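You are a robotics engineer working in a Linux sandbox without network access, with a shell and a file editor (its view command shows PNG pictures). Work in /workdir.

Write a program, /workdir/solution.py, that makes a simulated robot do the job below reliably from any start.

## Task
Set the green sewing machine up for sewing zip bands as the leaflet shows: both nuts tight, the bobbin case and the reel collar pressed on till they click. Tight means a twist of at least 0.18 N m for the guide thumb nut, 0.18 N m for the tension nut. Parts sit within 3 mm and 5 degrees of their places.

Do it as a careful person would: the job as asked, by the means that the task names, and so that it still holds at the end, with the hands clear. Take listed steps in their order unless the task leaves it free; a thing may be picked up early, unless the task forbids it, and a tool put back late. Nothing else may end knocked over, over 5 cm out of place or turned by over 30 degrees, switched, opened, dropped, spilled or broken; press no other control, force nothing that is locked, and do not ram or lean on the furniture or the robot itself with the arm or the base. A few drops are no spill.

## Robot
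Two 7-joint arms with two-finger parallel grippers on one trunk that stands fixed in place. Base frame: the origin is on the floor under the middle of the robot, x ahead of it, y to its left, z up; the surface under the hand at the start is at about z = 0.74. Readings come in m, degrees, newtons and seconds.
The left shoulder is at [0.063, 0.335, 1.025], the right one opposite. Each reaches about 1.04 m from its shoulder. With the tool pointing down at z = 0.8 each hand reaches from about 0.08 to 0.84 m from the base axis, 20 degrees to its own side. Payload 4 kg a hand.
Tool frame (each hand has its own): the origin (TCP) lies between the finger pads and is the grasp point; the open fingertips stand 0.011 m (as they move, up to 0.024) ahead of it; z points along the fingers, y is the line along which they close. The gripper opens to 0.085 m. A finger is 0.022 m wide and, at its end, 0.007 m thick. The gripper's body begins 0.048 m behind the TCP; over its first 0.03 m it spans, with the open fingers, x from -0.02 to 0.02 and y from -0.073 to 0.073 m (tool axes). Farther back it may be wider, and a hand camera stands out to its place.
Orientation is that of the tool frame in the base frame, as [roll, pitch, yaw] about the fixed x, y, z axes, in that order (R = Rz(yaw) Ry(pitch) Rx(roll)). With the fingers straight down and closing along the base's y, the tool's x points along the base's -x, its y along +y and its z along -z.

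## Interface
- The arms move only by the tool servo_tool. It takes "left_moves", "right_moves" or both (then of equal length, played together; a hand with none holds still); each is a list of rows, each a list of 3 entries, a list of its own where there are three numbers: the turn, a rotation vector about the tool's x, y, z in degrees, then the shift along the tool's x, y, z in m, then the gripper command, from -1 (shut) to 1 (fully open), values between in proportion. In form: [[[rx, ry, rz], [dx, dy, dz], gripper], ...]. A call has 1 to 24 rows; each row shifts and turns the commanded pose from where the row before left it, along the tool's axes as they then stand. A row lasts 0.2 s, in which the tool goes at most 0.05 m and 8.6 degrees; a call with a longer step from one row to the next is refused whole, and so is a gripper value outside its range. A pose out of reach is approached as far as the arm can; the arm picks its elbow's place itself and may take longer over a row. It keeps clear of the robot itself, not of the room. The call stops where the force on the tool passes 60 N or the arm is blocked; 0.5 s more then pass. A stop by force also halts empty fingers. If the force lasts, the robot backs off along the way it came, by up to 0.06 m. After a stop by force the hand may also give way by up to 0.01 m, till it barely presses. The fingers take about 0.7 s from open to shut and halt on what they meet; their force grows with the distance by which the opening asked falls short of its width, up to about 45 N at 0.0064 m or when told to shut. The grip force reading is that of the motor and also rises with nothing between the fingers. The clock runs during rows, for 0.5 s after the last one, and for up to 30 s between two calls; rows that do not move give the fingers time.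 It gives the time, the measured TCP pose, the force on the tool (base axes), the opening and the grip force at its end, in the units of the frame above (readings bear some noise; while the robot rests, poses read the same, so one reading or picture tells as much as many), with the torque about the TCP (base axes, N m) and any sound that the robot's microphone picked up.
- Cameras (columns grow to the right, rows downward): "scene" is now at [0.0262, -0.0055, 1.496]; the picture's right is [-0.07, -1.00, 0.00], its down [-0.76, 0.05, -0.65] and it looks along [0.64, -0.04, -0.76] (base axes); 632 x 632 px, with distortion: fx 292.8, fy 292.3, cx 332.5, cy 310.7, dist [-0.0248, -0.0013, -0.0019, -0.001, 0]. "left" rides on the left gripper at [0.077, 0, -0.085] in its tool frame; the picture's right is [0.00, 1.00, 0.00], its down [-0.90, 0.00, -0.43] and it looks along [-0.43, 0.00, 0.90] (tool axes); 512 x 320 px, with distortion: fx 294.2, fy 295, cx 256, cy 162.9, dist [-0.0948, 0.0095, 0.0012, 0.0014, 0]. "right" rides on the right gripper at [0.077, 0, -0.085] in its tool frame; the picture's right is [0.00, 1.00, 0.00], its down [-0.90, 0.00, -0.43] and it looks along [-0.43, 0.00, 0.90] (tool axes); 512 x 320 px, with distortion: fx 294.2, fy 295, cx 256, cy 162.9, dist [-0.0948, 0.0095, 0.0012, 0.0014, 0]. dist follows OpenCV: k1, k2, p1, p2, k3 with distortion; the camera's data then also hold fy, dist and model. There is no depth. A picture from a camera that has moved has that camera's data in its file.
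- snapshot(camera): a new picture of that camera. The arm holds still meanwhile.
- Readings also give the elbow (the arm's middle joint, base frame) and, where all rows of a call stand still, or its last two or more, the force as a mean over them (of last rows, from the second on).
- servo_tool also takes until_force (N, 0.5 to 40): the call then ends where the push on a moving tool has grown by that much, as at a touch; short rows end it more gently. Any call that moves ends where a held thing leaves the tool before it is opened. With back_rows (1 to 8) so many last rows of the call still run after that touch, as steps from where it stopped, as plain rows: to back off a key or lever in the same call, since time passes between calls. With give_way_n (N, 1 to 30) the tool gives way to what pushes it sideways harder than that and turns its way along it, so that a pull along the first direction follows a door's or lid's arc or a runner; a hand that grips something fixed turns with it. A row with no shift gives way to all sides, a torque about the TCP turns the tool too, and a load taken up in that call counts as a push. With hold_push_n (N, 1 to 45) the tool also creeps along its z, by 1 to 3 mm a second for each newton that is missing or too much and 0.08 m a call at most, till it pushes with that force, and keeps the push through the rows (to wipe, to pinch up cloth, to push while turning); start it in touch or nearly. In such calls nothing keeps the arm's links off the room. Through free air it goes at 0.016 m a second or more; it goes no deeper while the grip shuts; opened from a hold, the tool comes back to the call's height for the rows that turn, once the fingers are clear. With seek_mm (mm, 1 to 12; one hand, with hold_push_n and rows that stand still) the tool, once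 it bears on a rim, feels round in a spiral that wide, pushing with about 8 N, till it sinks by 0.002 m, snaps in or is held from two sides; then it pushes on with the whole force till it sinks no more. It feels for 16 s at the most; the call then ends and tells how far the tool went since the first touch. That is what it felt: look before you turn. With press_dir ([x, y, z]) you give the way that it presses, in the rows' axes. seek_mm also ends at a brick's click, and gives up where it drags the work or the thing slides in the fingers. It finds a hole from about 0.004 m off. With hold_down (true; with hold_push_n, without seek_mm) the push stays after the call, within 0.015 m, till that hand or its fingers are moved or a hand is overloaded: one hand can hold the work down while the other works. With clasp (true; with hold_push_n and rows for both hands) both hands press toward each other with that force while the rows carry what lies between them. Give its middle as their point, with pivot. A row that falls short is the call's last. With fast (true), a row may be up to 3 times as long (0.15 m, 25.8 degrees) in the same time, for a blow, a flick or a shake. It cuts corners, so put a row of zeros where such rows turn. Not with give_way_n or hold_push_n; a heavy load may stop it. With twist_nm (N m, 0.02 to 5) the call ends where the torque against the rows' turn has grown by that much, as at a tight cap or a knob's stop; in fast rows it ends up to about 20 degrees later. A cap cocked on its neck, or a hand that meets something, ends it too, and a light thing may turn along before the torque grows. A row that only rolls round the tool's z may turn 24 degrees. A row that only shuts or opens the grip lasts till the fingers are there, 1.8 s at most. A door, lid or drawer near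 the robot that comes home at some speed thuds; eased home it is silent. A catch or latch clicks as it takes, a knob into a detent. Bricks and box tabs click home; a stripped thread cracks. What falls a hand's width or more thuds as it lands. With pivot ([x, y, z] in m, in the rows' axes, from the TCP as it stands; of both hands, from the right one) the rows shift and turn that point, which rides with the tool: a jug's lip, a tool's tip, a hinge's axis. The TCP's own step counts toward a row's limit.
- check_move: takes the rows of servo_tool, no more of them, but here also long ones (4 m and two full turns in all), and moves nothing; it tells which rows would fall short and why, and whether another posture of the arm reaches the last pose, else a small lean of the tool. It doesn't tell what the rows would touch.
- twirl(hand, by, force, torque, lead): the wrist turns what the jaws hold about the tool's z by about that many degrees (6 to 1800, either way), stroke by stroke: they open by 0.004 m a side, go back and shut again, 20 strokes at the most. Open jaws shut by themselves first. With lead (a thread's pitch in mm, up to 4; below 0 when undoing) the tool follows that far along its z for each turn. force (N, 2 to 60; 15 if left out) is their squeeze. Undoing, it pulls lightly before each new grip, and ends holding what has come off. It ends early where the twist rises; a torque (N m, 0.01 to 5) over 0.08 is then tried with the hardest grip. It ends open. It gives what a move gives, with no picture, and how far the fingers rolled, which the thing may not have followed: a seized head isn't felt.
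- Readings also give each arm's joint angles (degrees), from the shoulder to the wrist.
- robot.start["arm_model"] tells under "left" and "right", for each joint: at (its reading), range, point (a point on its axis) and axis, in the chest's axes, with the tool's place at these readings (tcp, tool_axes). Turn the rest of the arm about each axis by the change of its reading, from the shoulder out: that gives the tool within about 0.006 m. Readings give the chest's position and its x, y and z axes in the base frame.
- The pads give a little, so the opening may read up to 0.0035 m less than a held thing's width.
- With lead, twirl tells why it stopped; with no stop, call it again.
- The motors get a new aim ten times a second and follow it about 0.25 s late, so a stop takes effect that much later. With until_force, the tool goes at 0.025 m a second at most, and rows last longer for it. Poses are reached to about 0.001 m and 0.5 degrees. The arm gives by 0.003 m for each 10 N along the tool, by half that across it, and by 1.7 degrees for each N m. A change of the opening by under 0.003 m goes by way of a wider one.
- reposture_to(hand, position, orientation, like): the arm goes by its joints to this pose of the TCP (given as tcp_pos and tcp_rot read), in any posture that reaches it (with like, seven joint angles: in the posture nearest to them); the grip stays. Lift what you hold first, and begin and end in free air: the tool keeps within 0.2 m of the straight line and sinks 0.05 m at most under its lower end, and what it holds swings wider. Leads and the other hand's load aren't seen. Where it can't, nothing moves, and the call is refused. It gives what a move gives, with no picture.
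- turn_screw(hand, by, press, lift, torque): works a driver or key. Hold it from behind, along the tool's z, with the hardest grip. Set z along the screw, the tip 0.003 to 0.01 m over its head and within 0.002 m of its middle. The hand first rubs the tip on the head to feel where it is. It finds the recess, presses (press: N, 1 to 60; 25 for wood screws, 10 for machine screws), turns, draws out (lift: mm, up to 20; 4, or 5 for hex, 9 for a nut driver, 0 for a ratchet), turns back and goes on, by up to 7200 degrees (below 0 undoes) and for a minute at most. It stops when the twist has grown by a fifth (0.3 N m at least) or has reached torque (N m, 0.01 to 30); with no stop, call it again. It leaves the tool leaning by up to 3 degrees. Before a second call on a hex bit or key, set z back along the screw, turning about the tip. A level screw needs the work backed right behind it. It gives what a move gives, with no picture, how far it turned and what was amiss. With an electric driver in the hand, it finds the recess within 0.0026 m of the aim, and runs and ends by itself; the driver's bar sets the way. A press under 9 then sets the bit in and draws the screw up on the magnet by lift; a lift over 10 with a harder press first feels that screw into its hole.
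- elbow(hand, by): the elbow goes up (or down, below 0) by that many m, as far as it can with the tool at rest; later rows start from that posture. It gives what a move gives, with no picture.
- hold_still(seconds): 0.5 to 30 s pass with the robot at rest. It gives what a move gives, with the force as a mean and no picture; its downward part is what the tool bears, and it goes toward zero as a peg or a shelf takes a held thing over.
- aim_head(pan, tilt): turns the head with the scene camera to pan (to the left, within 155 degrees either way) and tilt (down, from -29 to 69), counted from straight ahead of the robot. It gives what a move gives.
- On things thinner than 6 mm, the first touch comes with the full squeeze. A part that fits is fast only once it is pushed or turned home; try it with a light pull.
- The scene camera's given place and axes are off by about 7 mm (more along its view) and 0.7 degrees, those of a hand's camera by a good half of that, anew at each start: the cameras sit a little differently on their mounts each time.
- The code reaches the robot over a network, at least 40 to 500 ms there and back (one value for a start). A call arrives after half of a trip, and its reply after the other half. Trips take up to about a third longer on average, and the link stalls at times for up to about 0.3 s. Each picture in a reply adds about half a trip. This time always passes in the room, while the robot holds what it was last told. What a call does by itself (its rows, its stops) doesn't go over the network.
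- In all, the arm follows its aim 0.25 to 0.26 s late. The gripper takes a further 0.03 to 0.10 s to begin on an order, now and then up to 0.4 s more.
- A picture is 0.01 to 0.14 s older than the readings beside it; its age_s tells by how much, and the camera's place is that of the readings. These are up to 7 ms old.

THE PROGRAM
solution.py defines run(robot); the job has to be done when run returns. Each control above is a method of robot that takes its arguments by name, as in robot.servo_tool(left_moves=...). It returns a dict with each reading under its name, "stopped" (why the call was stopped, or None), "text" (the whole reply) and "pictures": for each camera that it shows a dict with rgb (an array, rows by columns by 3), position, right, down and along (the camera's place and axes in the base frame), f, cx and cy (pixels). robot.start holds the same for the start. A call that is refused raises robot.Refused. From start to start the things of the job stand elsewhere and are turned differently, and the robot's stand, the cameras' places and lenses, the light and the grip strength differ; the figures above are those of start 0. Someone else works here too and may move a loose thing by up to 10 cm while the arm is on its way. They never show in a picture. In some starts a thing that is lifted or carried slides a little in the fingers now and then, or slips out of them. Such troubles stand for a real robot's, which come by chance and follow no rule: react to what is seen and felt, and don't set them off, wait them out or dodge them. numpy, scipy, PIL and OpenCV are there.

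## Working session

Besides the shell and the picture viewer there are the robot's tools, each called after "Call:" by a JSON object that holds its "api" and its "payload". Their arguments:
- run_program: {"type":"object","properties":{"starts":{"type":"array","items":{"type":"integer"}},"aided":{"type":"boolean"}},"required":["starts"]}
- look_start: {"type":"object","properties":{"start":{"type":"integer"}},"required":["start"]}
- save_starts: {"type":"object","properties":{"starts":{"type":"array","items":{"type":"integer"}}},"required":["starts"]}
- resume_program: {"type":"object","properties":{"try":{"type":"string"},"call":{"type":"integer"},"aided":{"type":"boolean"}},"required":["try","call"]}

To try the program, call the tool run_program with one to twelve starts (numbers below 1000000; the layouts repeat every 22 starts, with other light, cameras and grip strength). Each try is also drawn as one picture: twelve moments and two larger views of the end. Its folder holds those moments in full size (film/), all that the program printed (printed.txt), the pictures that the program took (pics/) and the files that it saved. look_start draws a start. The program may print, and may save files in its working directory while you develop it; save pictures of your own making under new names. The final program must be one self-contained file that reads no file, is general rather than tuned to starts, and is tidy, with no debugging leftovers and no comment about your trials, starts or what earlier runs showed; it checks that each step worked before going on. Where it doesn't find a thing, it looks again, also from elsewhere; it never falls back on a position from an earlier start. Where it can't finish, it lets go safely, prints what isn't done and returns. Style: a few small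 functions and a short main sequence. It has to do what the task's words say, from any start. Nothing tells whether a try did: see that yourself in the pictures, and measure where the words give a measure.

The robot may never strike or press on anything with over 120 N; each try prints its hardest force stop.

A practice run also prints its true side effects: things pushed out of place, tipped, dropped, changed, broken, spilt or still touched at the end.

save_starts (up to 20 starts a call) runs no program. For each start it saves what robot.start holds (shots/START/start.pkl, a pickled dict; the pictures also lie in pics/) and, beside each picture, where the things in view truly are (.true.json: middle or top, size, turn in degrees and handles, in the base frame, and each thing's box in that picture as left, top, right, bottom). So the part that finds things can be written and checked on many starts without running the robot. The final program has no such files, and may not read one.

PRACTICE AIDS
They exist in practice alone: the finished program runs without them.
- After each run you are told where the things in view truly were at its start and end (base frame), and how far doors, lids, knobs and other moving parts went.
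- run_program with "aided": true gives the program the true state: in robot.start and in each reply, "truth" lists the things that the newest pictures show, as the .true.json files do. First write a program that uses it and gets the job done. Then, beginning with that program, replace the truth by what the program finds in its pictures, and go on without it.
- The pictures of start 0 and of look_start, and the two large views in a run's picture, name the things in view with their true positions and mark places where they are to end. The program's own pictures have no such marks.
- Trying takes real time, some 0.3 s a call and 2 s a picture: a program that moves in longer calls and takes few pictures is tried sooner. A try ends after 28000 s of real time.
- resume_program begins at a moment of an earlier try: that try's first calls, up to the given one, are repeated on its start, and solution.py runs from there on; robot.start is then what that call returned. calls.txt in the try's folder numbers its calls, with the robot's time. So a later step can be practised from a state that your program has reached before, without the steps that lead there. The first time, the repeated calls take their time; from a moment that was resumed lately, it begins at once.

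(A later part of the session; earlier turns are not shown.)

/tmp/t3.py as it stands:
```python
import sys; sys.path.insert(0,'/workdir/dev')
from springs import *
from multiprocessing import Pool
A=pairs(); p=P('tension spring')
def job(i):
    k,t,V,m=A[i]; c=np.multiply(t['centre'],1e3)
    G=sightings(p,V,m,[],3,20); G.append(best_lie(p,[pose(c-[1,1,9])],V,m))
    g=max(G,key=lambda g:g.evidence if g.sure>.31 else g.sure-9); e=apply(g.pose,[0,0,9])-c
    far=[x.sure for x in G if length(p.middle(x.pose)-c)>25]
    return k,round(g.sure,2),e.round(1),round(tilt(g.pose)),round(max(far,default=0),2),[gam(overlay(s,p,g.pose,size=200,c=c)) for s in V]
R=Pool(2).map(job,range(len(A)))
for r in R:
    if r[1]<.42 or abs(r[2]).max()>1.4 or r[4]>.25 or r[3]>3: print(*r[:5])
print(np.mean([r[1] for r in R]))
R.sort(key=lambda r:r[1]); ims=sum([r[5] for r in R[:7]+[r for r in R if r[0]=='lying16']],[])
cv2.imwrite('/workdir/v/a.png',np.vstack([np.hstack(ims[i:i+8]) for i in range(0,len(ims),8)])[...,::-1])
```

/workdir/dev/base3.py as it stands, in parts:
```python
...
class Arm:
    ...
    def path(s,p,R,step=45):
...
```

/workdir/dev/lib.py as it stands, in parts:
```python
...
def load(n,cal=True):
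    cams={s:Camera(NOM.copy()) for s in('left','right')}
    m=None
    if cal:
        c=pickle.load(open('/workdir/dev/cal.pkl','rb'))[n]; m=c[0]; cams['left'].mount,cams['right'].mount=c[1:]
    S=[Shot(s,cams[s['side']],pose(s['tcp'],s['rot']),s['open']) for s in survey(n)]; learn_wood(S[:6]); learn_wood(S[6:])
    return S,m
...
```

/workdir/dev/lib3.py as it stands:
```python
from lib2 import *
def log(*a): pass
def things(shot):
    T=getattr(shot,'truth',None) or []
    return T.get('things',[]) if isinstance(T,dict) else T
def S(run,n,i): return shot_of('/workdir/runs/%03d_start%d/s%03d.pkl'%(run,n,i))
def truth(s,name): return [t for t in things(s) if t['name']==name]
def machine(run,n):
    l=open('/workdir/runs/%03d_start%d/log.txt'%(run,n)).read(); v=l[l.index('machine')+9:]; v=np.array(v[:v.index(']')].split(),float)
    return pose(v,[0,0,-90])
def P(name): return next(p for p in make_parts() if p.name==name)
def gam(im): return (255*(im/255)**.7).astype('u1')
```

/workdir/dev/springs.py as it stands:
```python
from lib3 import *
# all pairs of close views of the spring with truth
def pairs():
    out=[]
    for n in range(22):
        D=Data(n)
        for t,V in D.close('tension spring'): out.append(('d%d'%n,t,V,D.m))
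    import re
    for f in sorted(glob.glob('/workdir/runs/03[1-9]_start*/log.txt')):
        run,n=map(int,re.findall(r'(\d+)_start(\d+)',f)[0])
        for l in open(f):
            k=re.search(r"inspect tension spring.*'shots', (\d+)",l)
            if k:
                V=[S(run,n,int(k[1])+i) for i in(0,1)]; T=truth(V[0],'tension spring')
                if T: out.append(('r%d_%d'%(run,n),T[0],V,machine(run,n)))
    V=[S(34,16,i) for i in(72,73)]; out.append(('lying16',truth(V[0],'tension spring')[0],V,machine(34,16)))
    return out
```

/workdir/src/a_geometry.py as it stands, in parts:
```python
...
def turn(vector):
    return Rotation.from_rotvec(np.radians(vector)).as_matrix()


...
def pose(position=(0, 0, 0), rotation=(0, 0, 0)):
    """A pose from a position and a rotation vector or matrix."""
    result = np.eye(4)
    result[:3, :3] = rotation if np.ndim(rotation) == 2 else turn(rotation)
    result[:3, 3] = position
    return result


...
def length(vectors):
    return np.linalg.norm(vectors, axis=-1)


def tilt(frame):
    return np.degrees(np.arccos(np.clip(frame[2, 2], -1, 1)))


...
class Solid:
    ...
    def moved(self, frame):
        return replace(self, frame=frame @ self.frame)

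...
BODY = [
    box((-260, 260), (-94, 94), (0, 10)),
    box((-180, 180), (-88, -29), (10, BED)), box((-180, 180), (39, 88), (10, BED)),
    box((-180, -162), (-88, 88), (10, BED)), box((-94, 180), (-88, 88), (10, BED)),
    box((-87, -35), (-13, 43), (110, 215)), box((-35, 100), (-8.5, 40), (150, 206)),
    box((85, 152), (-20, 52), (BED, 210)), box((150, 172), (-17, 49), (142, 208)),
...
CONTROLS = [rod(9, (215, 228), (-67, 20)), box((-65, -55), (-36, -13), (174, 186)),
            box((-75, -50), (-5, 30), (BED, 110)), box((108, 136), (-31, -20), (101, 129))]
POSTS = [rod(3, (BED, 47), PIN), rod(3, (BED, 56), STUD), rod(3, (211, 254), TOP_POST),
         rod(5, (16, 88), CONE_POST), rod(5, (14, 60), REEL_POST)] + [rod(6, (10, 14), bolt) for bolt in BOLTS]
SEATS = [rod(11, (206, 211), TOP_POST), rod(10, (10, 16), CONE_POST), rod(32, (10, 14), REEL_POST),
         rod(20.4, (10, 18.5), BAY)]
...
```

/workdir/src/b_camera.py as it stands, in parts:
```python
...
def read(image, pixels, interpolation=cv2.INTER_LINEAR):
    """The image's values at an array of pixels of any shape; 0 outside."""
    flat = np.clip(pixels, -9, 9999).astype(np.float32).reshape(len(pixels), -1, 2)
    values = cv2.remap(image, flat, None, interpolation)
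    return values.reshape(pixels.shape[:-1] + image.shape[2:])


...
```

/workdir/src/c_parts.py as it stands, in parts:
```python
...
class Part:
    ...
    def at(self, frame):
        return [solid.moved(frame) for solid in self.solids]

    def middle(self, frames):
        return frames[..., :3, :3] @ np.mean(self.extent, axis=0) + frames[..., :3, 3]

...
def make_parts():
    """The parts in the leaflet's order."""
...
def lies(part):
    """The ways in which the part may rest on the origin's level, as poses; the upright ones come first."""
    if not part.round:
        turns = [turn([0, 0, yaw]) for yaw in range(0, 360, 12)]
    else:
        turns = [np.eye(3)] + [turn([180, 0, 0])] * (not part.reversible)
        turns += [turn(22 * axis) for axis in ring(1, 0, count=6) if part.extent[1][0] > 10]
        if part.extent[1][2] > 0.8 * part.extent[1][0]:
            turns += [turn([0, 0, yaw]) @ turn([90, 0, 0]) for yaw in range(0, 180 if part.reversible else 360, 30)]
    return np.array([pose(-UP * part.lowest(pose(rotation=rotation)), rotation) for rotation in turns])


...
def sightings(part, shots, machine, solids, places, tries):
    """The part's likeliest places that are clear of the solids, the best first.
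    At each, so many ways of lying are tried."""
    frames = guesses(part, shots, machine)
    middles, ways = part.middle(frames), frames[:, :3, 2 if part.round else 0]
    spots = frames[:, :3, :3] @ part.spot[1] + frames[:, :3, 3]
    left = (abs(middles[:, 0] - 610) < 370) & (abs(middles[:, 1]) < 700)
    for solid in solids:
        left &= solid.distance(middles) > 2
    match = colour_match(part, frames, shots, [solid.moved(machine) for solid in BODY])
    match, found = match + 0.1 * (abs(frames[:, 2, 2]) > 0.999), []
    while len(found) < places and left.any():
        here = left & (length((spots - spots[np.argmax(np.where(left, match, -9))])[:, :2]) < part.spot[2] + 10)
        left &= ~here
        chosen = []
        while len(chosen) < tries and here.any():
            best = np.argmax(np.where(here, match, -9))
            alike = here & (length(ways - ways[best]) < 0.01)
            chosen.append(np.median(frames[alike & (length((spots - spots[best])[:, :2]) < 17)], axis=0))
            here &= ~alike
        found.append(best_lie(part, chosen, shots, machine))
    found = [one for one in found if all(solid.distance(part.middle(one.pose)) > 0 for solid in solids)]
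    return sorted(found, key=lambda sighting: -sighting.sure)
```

```bash
cd /workdir && python - <<'E'
def sub(f,a,b,n=1):
    s=open(f).read(); assert s.count(a)>=1,(f,a); open(f,'w').write(s.replace(a,b) if n==0 else s.replace(a,b,n))
f='src/c_parts.py'
sub(f,'for yaw in range(0, 180 if part.reversible else 360, 30)]','for yaw in np.arange(12) * (15 if part.reversible else 30)]')
sub(f,'(abs(middles[:, 1]) < 700)','(abs(middles[:, 1]) < 675)')
E
OMP_NUM_THREADS=1 python /tmp/t3.py | grep lying; cat > /tmp/t4.py <<'E'
import sys; sys.path.insert(0,'/workdir/dev')
from springs import *
from multiprocessing import Pool
p=P('tension spring')
def surveys(run,n):
    N=len(glob.glob('/workdir/runs/%03d_start%d/s*.pkl'%(run,n))); out=[]
    for i in range(N):
        d=pickle.load(open('/workdir/runs/%03d_start%d/s%03d.pkl'%(run,n,i),'rb'))
        if length(d['tool'][:3,3]-[349,441,1059])<12: out.append(i)
    return out
def job(a):
    run,n,i=a; V=[S(run,n,j) for j in range(i,i+20)]; last=S(run,n,20 if i==0 else i+19); cams={}
    for j in range(20,200):
        try: s=S(run,n,j)
        except: break
        cams.setdefault(s.side,s.camera)
        if len(cams)==2: break
    for s in V: s.camera=cams.get(s.side,s.camera)
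    m=machine(run,n); T=[t for s in V for t in truth(s,'tension spring')]
    if not T: return a,'not seen'
    c=np.multiply(T[0]['centre'],1e3); t0=time.time()
    solids=[b.moved(m) for b in BODY+CONTROLS+POSTS+SEATS]
    for q in make_parts():
        if q.name!=p.name:
            for t in {tuple(t['centre']):t for s in V for t in truth(s,q.name)}.values(): solids+=q.at(pose(np.multiply(t['centre'],1e3),turn([0,0,t['yaw']]))@pose(-np.mean(q.extent,0)))
    G=sightings(p,V,m,solids,24,3)
    k=[(j,round(g.sure,2),round(tilt(g.pose))) for j,g in enumerate(G) if length(p.middle(g.pose)-c)<20]
    return a,T[0]['tilt'],k,'false',[(round(g.sure,2),p.middle(g.pose).round().tolist()) for g in G if length(p.middle(g.pose)-c)>20][:2],round(time.time()-t0)
J=[(34,16,i) for i in surveys(34,16)[:3]]+[(34,n,0) for n in(3,10,18,19,20,6,12)]+[(31,n,0) for n in(0,7,21)]
for r in Pool(2).map(job,J): print(*r)
E
OMP_NUM_THREADS=1 python /tmp/t4.py
```

```text
lying16 0.38 [ 3.9  0.2 -1.2] 94 0.01
(34, 16, 0) 0 [(0, np.float64(0.42), 0)] false [(np.float64(0.28), [511.0, -445.0, 763.0]), (np.float64(0.24), [855.0, 341.0, 765.0])] 15
(34, 16, 74) 90 [(1, np.float64(0.31), 0)] false [(np.float64(0.31), [654.0, 123.0, 768.0]), (np.float64(0.26), [758.0, 236.0, 765.0])] 16
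(34, 16, 100) 90 [(0, np.float64(0.33), 0)] false [(np.float64(0.31), [654.0, 122.0, 767.0]), (np.float64(0.25), [758.0, 238.0, 767.0])] 15
(34, 3, 0) 0 [(0, np.float64(0.34), 0)] false [(np.float64(0.29), [527.0, -471.0, 764.0]), (np.float64(0.27), [856.0, 324.0, 749.0])] 16
(34, 10, 0) 0 [(1, np.float64(0.28), 0)] false [(np.float64(0.3), [848.0, 326.0, 749.0]), (np.float64(0.25), [602.0, -384.0, 765.0])] 15
(34, 18, 0) 0 [(0, np.float64(0.41), 0)] false [(np.float64(0.28), [492.0, -444.0, 756.0]), (np.float64(0.25), [453.0, -494.0, 748.0])] 17
(34, 19, 0) 0 [(0, np.float64(0.41), 0)] false [(np.float64(0.22), [249.0, 289.0, 765.0]), (np.float64(0.1), [424.0, -596.0, 757.0])] 15
(34, 20, 0) 0 [(0, np.float64(0.43), 0)] false [(np.float64(0.14), [701.0, -596.0, 757.0]), (np.float64(0.12), [500.0, -596.0, 757.0])] 15
(34, 6, 0) 0 [(0, np.float64(0.4), 0)] false [(np.float64(0.11), [533.0, -645.0, 756.0]), (np.float64(0.1), [694.0, -643.0, 757.0])] 14
(34, 12, 0) 0 [(0, np.float64(0.49), 0)] false [(np.float64(0.37), [543.0, 506.0, 764.0]), (np.float64(0.23), [560.0, 142.0, 752.0])] 16
(31, 0, 0) 0 [(0, np.float64(0.48), 0)] false [(np.float64(0.26), [491.0, -489.0, 749.0]), (np.float64(0.26), [513.0, -427.0, 764.0])] 20
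(31, 7, 0) 0 [(0, np.float64(0.47), 0)] false [(np.float64(0.28), [862.0, 478.0, 765.0]), (np.float64(0.27), [851.0, 362.0, 749.0])] 19
(31, 21, 0) 0 [] false [(np.float64(0.14), [423.0, -599.0, 749.0]), (np.float64(0.1), [747.0, -595.0, 757.0])] 16
```

```bash
cd /workdir && ls && wc -l src/*.py dev/*.py
```

```text
dev
pics
runs
shots
solution.py
src
start0
v
   213 src/a_geometry.py
   241 src/b_camera.py
   377 src/c_parts.py
   253 src/d_arm.py
   124 src/e_bench.py
    92 src/f_stock.py
   281 src/g_handling.py
    98 src/h_main.py
    40 dev/ba.py
    34 dev/base0.py
    56 dev/base1.py
    65 dev/base2.py
    96 dev/base3.py
     4 dev/build.py
    21 dev/collect.py
    17 dev/data.py
    85 dev/geo.py
    16 dev/geo2.py
    51 dev/hooks.py
    25 dev/kin0.py
    27 dev/lib.py
    35 dev/lib2.py
    12 dev/lib3.py
    27 dev/meas.py
    14 dev/mont.py
    17 dev/springs.py
    25 dev/sum.py
    12 dev/t0.py
    27 dev/t_avg.py
    25 dev/t_close.py
    28 dev/t_col.py
    15 dev/t_conf.py
    17 dev/t_crops.py
    25 dev/t_dims.py
    37 dev/t_find.py
     8 dev/t_gal.py
     7 dev/t_machine.py
    10 dev/t_one.py
    42 dev/t_plan.py
    11 dev/t_recal.py
    21 dev/t_rims.py
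    18 dev/t_survey.py
     9 dev/x1.py
  2658 total
```

```bash
cd /workdir && cat src/a_geometry.py src/b_camera.py
```

```text
"""Sets the green sewing machine up for zip bands, in the order of its leaflet.

Lengths are in mm, angles in degrees, poses are 4 x 4 matrices in the base frame.
"""
import functools
import itertools
from dataclasses import dataclass, field, replace

import cv2
import numpy as np
from scipy.optimize import linear_sum_assignment
from scipy.sparse.csgraph import dijkstra
from scipy.spatial.transform import Rotation

TABLE = 740.0
UP = np.array([0.0, 0.0, 1.0])


class Trouble(Exception):
    """A step did not work."""


class Lost(Trouble):
    """The part is not in the fingers."""


class Missing(Trouble):
    """The part cannot be found."""


# ---------------------------------------------------------------- geometry

def turn(vector):
    return Rotation.from_rotvec(np.radians(vector)).as_matrix()


def turn_vector(matrix):
    return np.degrees(Rotation.from_matrix(matrix).as_rotvec())


def pose(position=(0, 0, 0), rotation=(0, 0, 0)):
    """A pose from a position and a rotation vector or matrix."""
    result = np.eye(4)
    result[:3, :3] = rotation if np.ndim(rotation) == 2 else turn(rotation)
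    result[:3, 3] = position
    return result


def apply(frame, points):
    return np.asarray(points) @ frame[:3, :3].T + frame[:3, 3]


def raised(frame, height):
    return pose(UP * height) @ frame


def inverse(frame):
    return np.linalg.inv(frame)


def length(vectors):
    return np.linalg.norm(vectors, axis=-1)


def tilt(frame):
    return np.degrees(np.arccos(np.clip(frame[2, 2], -1, 1)))


def heading(frame):
    return np.degrees(np.arctan2(frame[1, 0], frame[0, 0]))


def ring(radius, z, centre=(0, 0), count=32):
    angle = np.arange(count) * 2 * np.pi / count
    return np.c_[centre[0] + radius * np.cos(angle), centre[1] + radius * np.sin(angle), np.full(count, z)]


def circle(radius, z, centre=(0, 0)):
    """Rows of points and directions along a level circle."""
    out = ring(1, 0, count=int(10 + 1.2 * radius))
    return np.c_[radius * out + [*centre, z], np.cross(UP, out)]


def corners(*ranges):
    return np.array(list(itertools.product(*ranges)), float)


@dataclass
class Solid:
    """A box or, with a radius, a cylinder, which may narrow upward by taper per mm or have a bore."""
    frame: np.ndarray
    half: np.ndarray
    radius: float = 0.0
    taper: float = 0.0
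    bore: float = -np.inf

    def moved(self, frame):
        return replace(self, frame=frame @ self.frame)

    def bounds(self):
        reach = np.abs(self.frame[:3, :3]) @ self.half + abs(self.taper) * self.half[2]
        return self.frame[:3, 3] - reach, self.frame[:3, 3] + reach

    def distance(self, points):
        local = (points - self.frame[:3, 3]) @ self.frame[:3, :3]
        x, y, z = np.moveaxis(np.abs(local) - self.half, -1, 0)
        if self.radius:
            out = np.hypot(local[..., 0], local[..., 1])
            side = np.maximum(out - self.radius + self.taper * local[..., 2], self.bore - out)
        else:
            side = np.hypot(np.maximum(x, 0), np.maximum(y, 0)) + np.minimum(np.maximum(x, y), 0)
        return np.hypot(np.maximum(side, 0), np.maximum(z, 0)) + np.minimum(np.maximum(side, z), 0)

    def edges(self):
        """Rows of points and directions along its edges."""
        if self.radius:
            rows = [circle(self.radius - self.taper * z, z) for z in (-self.half[2], self.half[2])]
        else:
            rows = []
            for axis, half in zip(np.eye(3), self.half):
                count = round(half / 3)
                spans = [np.linspace(-half, half, 2 * count + 1)[1::2] if along else (-other, other)
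                         for along, other in zip(axis, self.half)]
                rows += [np.r_[point, axis] for point in corners(*spans)]
        rows = np.vstack(rows)
        return np.c_[apply(self.frame, rows[:, :3]), rows[:, 3:] @ self.frame[:3, :3].T]

    def hides(self, eye, points):
        back = inverse(self.frame)
        start = apply(back, points)
        way = apply(back, eye) - start + 1e-9
        half = self.half - 0.5
        a, b = (-half - start) / way, (half - start) / way
        enter, leave = np.minimum(a, b).max(-1), np.maximum(a, b).min(-1)
        return (enter < leave) & (leave > 0) & (enter < 1)


def box(xs, ys, zs):
    ranges = np.array([xs, ys, zs], float)
    return Solid(pose(ranges.mean(1)), np.ptp(ranges, axis=1) / 2)


def rod(radius, zs, centre=(0, 0), **more):
    return Solid(pose([*centre, np.mean(zs)]), np.array([radius, radius, np.ptp(zs) / 2]), radius, **more)


# ---------------------------------------------------------------- the machine
# Its frame lies on the table under the middle of the bed: x to the right, y to the back.

BED = 35.7
BAY, PIN, STUD = (-128, 5), (-28, -60), (4, -60)
TOP_POST, CONE_POST, REEL_POST = (5.4, 14.6), (222, 20), (-222, -35)
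BOLTS = corners((-248, 248), (-82, 82))
BODY = [
    box((-260, 260), (-94, 94), (0, 10)),
    box((-180, 180), (-88, -29), (10, BED)), box((-180, 180), (39, 88), (10, BED)),
    box((-180, -162), (-88, 88), (10, BED)), box((-94, 180), (-88, 88), (10, BED)),
    box((-87, -35), (-13, 43), (110, 215)), box((-35, 100), (-8.5, 40), (150, 206)),
    box((85, 152), (-20, 52), (BED, 210)), box((150, 172), (-17, 49), (142, 208)),
]
CONTROLS = [rod(9, (215, 228), (-67, 20)), box((-65, -55), (-36, -13), (174, 186)),
            box((-75, -50), (-5, 30), (BED, 110)), box((108, 136), (-31, -20), (101, 129))]
POSTS = [rod(3, (BED, 47), PIN), rod(3, (BED, 56), STUD), rod(3, (211, 254), TOP_POST),
         rod(5, (16, 88), CONE_POST), rod(5, (14, 60), REEL_POST)] + [rod(6, (10, 14), bolt) for bolt in BOLTS]
SEATS = [rod(11, (206, 211), TOP_POST), rod(10, (10, 16), CONE_POST), rod(32, (10, 14), REEL_POST),
         rod(20.4, (10, 18.5), BAY)]


# ---------------------------------------------------------------- the hand

def fingertip(opening):
    """How far the fingertips stand ahead of the TCP."""
    return np.sqrt(57.5 ** 2 - (opening / 2 - 5.5) ** 2) - 33.2


def linkage(opening):
    """The outer joints (y, z) of a finger's linkage, from the palm outward."""
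    swing = np.arccos((opening / 2 - 5.5) / 57.5) - 0.99
    elbow = np.array([30.6 + 31.7 * np.cos(swing), -83.7 + 31.7 * np.sin(swing)])
    return elbow, np.array([opening / 2 + 25.7, fingertip(opening) - 51])


def hand_spheres(opening):
    """Rows (x, y, z, radius) that cover hand and wrist; the first FINGER_SPHERES are the pads."""
    face, tip = opening / 2, fingertip(opening)
    elbow, knuckle = linkage(opening)
    pads = [(x, face + y, tip - 2.5, 2.5) for x in (-8.5, 0, 8.5) for y in (2.5, 5)]
    pads += [(x, face + 6.5, tip - z, 6.5) for x in (-4.5, 4.5) for z in (11, 20, 29)]
    links = [(x, *(elbow + (knuckle - elbow) * t), 9) for x in (-7, 7) for t in (0, 0.33, 0.67, 1)]
    links += [(x, face + 15, tip - 40, 10) for x in (-8, 8)]
    links += [(x, 14 + face * t, -75 + (tip + 30) * t, 9) for x in (-10, 10) for t in (0.3, 0.7)]
    links += [(0, 40, -80, 16), (0, 12, -100, 30), (50, 30, -151, 20), (66, 25, -151, 17)]
    body = [(-42, 0, -94, 15), (-42, 0, -110, 15), (81, 0, -98, 22), (55, 0, -115, 18), (64, 0, -151, 18)]
    body += [(0, 0, -z, 39) for z in (115, 140, 165, 190, 215)] + [(0, 0, -z, 49) for z in (255, 282, 310)]
    mirror = np.array([1, -1, 1, 1])
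    return np.vstack([pads, pads * mirror, links, links * mirror, body])


FINGER_SPHERES = 24


def finger_outlines(opening):
    """Convex point sets that cover what the hand's camera sees of the fingers."""
    face, tip = opening / 2, fingertip(opening)
    elbow, knuckle = linkage(opening)
    pad = np.vstack([corners((-11, 11), (face, face + 8), (tip, tip - 38)),
                     corners((-11, 11), [face + 14], (tip - 6, tip - 38))])
    links = np.vstack([corners((-19, 19), (face + 1, face + 14), [tip - 37]), corners((-19, 19), [5], [-72]),
                       corners((-15, 15), [face + 16], [tip - 26]),
                       corners((-15, 15), [knuckle[0] + 8], [knuckle[1] + 7]),
                       corners((-15, 15), [elbow[0] + 9], [max(elbow[1], -75)])])
    return [piece * [1, side, 1] for piece in (pad, links) for side in (1, -1)]


# ---------------------------------------------------------------- pictures

@dataclass
class Camera:
    """What is learnt about a hand's camera: its pose on the tool and how it shows the table's wood."""
    mount: np.ndarray
    wood: np.ndarray = None


class Shot:
    """A picture of a hand's camera with the tool pose that it was taken from."""

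    def __init__(self, picture, camera, tool, opening):
        self.camera, self.tool = camera, tool
        self.rgb = picture["rgb"].astype(np.float32)
        self.focal = np.array([picture["f"], picture["fy"]])
        self.centre = np.array([picture["cx"], picture["cy"]])
        self.lens = np.array(picture["dist"], float)
        self.clear = np.zeros(self.rgb.shape[:2], np.uint8)
        self.clear[2:-2, 2:-2] = 1
        for piece in finger_outlines(opening):
            hull = cv2.convexHull(self.project(apply(tool, piece)).round().astype(np.int32))
            cv2.fillConvexPoly(self.clear, hull, 0)
        self.clear = cv2.erode(self.clear, np.ones((7, 7), np.uint8))

    @property
    def frame(self):
        return self.tool @ self.camera.mount

    @property
    def eye(self):
        return self.frame[:3, 3]

    def project(self, points):
        frame = self.frame
        local = (points - frame[:3, 3]) @ frame[:3, :3]
        flat = local[..., :2] / np.maximum(local[..., 2:], 1.0)
        r2 = np.minimum((flat ** 2).sum(-1, keepdims=True), 2.0)
        k1, k2, p1, p2 = self.lens[:4]
        skew = np.array([p2, p1])
        bent = flat * (1 + k1 * r2 + k2 * r2 ** 2 + 2 * (flat @ skew)[..., None]) + skew * r2
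        return bent * self.focal + self.centre

    def on_level(self, pixels, z):
        """Where the rays through these pixels come down to the height z."""
        bent = (np.reshape(pixels, (-1, 1, 2)) - self.centre) / self.focal
        flat = cv2.undistortPoints(bent, np.eye(3), self.lens)[:, 0]
        rays = np.c_[flat, np.ones(len(flat))] @ self.frame[:3, :3].T
        return self.eye + rays * ((z - self.eye[2]) / np.minimum(rays[:, 2], -0.05))[:, None]

    def colours(self):
        """Maps from 0 to 1 of how much each pixel shows each material."""
        redness, blueness, light = log_colour(cv2.GaussianBlur(self.rgb, (0, 0), 0.7))
        redness, blueness = redness - self.camera.wood[0], blueness - self.camera.wood[1]
        tint = -redness - 0.38 * blueness - 0.1
        wood = (abs(redness) < 0.08) & (abs(blueness) < 0.2) & (self.clear > 0)
        green = (tint > 0.1) & (abs(blueness - 0.31) < 0.08) & (self.clear > 0)
        light = light - np.median(np.r_[light[wood], light[green] - 0.15, np.median(light)])
        grey = ramp(redness, -0.08, -0.16) * ramp(tint, 0.11, 0.06) * ramp(blueness, 0.62, 0.52)
        ripple = cv2.GaussianBlur(np.maximum(cv2.GaussianBlur(light, (0, 0), 3) - light, 0), (0, 0), 1.5)
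        maps = dict(grey=grey, black=grey * ramp(light, 0.1, -0.4), metal=grey * ramp(light, -0.6, -0.25),
                    cream=grey * ramp(light, -0.4, -0.1) * ramp(blueness, 0.42, 0.34),
                    red=ramp(redness, 0.15, 0.3) * ramp(blueness, -0.05, 0.08),
                    blue=ramp(blueness, 0.48, 0.6) * ramp(redness, -0.3, -0.4),
                    brass=ramp(tint, -0.02, 0.06) * ramp(blueness, 0.0, -0.15),
                    wire=0.6 * ramp(redness, 0.05, -0.2) + 0.8 * ramp(ripple, 0, 0.25),
                    wood=ramp(abs(redness), 0.14, 0.08) * ramp(tint, 0.0, -0.04))
        return {name: (values * self.clear).astype(np.float32) for name, values in maps.items()}

    def grain(self):
        """The direction across the picture's edges as a vector of twice the angle, near 0 where there is no edge."""
        down, right = np.gradient(cv2.GaussianBlur(self.rgb, (0, 0), 0.6), axis=(0, 1))
        xx, yy, xy = (right * right).sum(-1), (down * down).sum(-1), (right * down).sum(-1)
        scale = self.clear / (cv2.dilate(xx + yy, np.ones((5, 5))) + 8)
        return cv2.GaussianBlur(np.dstack([(xx - yy) * scale, 2 * xy * scale]), (0, 0), 0.9)

    def sees(self, points, solids=()):
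        seen = read(self.clear, self.project(points), cv2.INTER_NEAREST) > 0
        for solid in solids:
            seen &= ~solid.hides(self.eye, points)
        return seen


def ramp(values, zero, one):
    return np.clip((values - zero) / (one - zero), 0, 1)


def log_colour(rgb):
    red, green, blue = np.moveaxis(np.log(rgb + 4), -1, 0)
    return red - green, blue - green, green


def learn_wood(shots):
    """Sets the colour of the table's wood for the camera of these shots; other colours count from it."""
    redness, blueness, _ = log_colour(np.vstack([shot.rgb[shot.clear > 0][::7] for shot in shots]))
    brown = (redness > 0.15) & (redness < 0.7) & (blueness < -0.2)
    shots[0].camera.wood = np.median(redness[brown]), np.median(blueness[brown])


def read(image, pixels, interpolation=cv2.INTER_LINEAR):
    """The image's values at an array of pixels of any shape; 0 outside."""
    flat = np.clip(pixels, -9, 9999).astype(np.float32).reshape(len(pixels), -1, 2)
    values = cv2.remap(image, flat, None, interpolation)
    return values.reshape(pixels.shape[:-1] + image.shape[2:])


def edge_offsets(strength, steps, reach):
    """Picks a peak in each row of edge strengths, favouring near ones; gives its offset and strength."""
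    inner = strength[:, 1:-1]
    peaks = inner * ((inner >= strength[:, 2:]) & (inner > strength[:, :-2]))
    best = np.argmax(peaks * np.exp(-(steps[1:-1] / reach) ** 2), axis=1) + 1
    a, b, c = (strength[np.arange(len(best)), best + i] for i in (-1, 0, 1))
    fine = np.clip(0.5 * (a - c) / np.minimum(a - 2 * b + c, -1e-6), -1, 1)
    return steps[best] + fine * (steps[1] - steps[0]), b * (peaks.max(1) > 0)


def slopes(image, pixels, normals, reach):
    """The image's change per pixel along the normals, out to reach on both sides."""
    steps = np.arange(-reach - 1, reach + 1.01, 0.5)
    line = pixels[:, None] + normals[:, None] * steps[:, None]
    sideways = (normals[:, ::-1] * [1, -1])[:, None]
    profile = sum(read(image, line + k * sideways, cv2.INTER_CUBIC) for k in (-1, 0, 1)) / 3
    return profile[:, 2:] - profile[:, :-2], steps[1:-1]


def robust_step(jacobian, offsets, weights, spread, prior, slack):
    """The change of the unknowns that best explains the offsets, and draws them by prior within slack."""
    step = np.zeros(len(prior))
    for _ in range(6):
        w = weights / (1 + ((offsets - jacobian @ step) / spread) ** 2)
        step = np.linalg.solve(jacobian.T @ (jacobian * w[:, None]) + np.diag(slack ** -2.0),
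                               jacobian.T @ (w * offsets) + prior / slack ** 2)
    return step


def pixel_shifts(shot, points, normals, frame):
    """How far the points' pixels go along the normals per mm and per degree that frame moves in itself."""
    local, base = apply(inverse(frame), points), shot.project(points)
    moves = list(np.eye(3)) + [np.cross(axis, local) * np.pi / 180 for axis in np.eye(3)]
    return np.stack([((shot.project(apply(frame, local + 0.01 * move)) - base) * normals).sum(1) / 0.01
                     for move in moves], axis=1)


# ---------------------------------------------------------------- finding the machine

def greenness(shot):
    redness, blueness, _ = log_colour(shot.rgb)
    return ramp(redness - shot.camera.wood[0], -0.12, -0.34) * ramp(blueness - shot.camera.wood[1], 0.52, 0.42)


def rough_machine(shots):
    """The bed is the long patch that is green from every side."""
    grid = np.stack(np.meshgrid(np.arange(250, 1000, 4.0), np.arange(-560, 560, 4.0), [TABLE + BED]), -1)[:, :, 0]
    seen = np.array([shot.sees(grid) for shot in shots])
    green = np.array([read(greenness(shot), shot.project(grid)) > 0.5 for shot in shots]) & seen
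    patch = ((green.sum(0) > 0.75 * seen.sum(0)) & (seen.sum(0) >= 3)).astype(np.float32)
    best = (0, None)
    for yaw in range(-135, -44, 3):
        axes = turn([0, 0, yaw])
        local = np.abs(np.stack(np.meshgrid(*[np.arange(-220, 221, 4.0)] * 2, [0]), -1)[:, :, 0] @ axes)
        outside = np.maximum(local[..., 0] - 180, local[..., 1] - 88)
        kernel = (outside < 0) / np.sum(outside < 0) - (abs(outside - 15) < 15) / np.sum(abs(outside - 15) < 15)
        match = cv2.filter2D(patch, -1, kernel, borderType=cv2.BORDER_CONSTANT)
        if match.max() > best[0]:
            best = (match.max(), pose([*grid.reshape(-1, 3)[match.argmax(), :2], TABLE], axes))
    if best[0] < 0.4:
        raise Trouble("the sewing machine is not in sight")
    return best[1]


def machine_edges(eye):
    """Sharp edges of the machine as seen from eye, in its frame: points, directions, and +1 or -1 where
    it is known that the picture gets brighter or darker outward."""
    def loop(points, per_side, sign):
        ways = np.roll(points, -1, 0) - points
        share = (np.arange(per_side)[:, None, None] + 0.5) / per_side
        return np.c_[(points + share * ways).reshape(-1, 3), np.tile(ways, (per_side, 1)),
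                     np.full(per_side * len(points), sign)]

    def square(centre, half, z):
        return np.c_[centre + half * np.array([[-1, -1], [1, -1], [1, 1], [-1, 1]]), np.full(4, z)]

    rows = [loop(square((0, 0), np.array([180, 88]), BED), 30, 0), loop(square(BAY, 33.75, BED), 12, 1),
            loop(ring(32.1, 14, REEL_POST), 1, 0)]
    rows += [loop(ring(5.9, 13.7, bolt, 8), 1, 0) for bolt in BOLTS]
    for centre, radius, zs in ((REEL_POST, 5, (25, 55)), (CONE_POST, 5, (30, 75)), (TOP_POST, 3, (222, 245))):
        aside = np.cross(UP, np.r_[centre, 0] - eye)
        for side in (-1, 1):
            rows += [[*(np.r_[centre, z] + aside * side * radius / length(aside)), *UP, 0] for z in np.linspace(*zs, 8)]
    rows = np.vstack(rows)
    return rows[:, :3], rows[:, 3:6] / length(rows[:, 3:6])[:, None], rows[:, 6]


def fit_machine(shots, machine):
    """Fits the machine's pose and both cameras' mounts to the machine's edges in all the shots."""
    cameras = list({id(shot.camera): shot.camera for shot in shots}.values())
    slack = np.r_[50, 50, 1e-3, 1e-3, 1e-3, 10, np.tile([4, 4, 6, 0.5, 0.5, 0.5], len(cameras))]
    moved = np.zeros(len(slack))
    for reach in (16, 10, 6, 4, 3, 2, 2):
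        solids, equations = [solid.moved(machine) for solid in BODY], []
        for shot in shots:
            eye = apply(inverse(machine), shot.eye)
            points, ways, signs = machine_edges(eye)
            if reach > 5:
                points, ways, signs = points[:120], ways[:120], signs[:120]
                points[np.cross(ways, eye - points)[:, 2] < 0, 2] = 10
            points, ahead = apply(machine, points), apply(machine, points + ways)
            seen = shot.sees(points, solids)
            if seen.sum() < 10:
                continue
            points, pixels, signs = points[seen], shot.project(points[seen]), signs[seen, None]
            along = shot.project(ahead[seen]) - pixels
            normals = along[:, ::-1] * [-1, 1] / length(along)[:, None]
            if reach > 5:
                change, steps = slopes(greenness(shot), pixels, normals, reach)
                strength = np.maximum(-60 * change, 0)
            else:
                change, steps = slopes(shot.rgb, pixels, normals, reach)
                strength = np.where(signs == 0, length(change), np.maximum(signs * change.sum(-1) / 1.7, 0))
            offsets, strength = edge_offsets(strength, steps, reach)
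            jacobian = np.zeros((len(points), len(slack)))
            jacobian[:, :6] = pixel_shifts(shot, points, normals, machine)
            column = 6 + 6 * [camera is shot.camera for camera in cameras].index(True)
            jacobian[:, column:column + 6] = -pixel_shifts(shot, points, normals, shot.frame)
            equations.append(np.c_[jacobian, offsets, np.clip(strength / 12 - 0.2, 0, 1)])
        equations = np.vstack(equations)
        jacobian, offsets, weights = equations[:, :-2], equations[:, -2], equations[:, -1]
        step = robust_step(jacobian, offsets, weights * 4, 0.2 * reach, -moved, slack)
        moved += step
        machine = machine @ pose(step[:3], step[3:6])
        for camera, change in zip(cameras, step[6:].reshape(-1, 6)):
            camera.mount = camera.mount @ pose(change[:3], change[3:])
    misfit = np.median(abs(offsets[weights > 0.3]))
    if misfit > 0.8:
        raise Trouble("the sewing machine's edges do not fit")
    DEBUG.update(moved=moved, misfit=misfit, n=(weights > 0.3).sum())
    return machine
```

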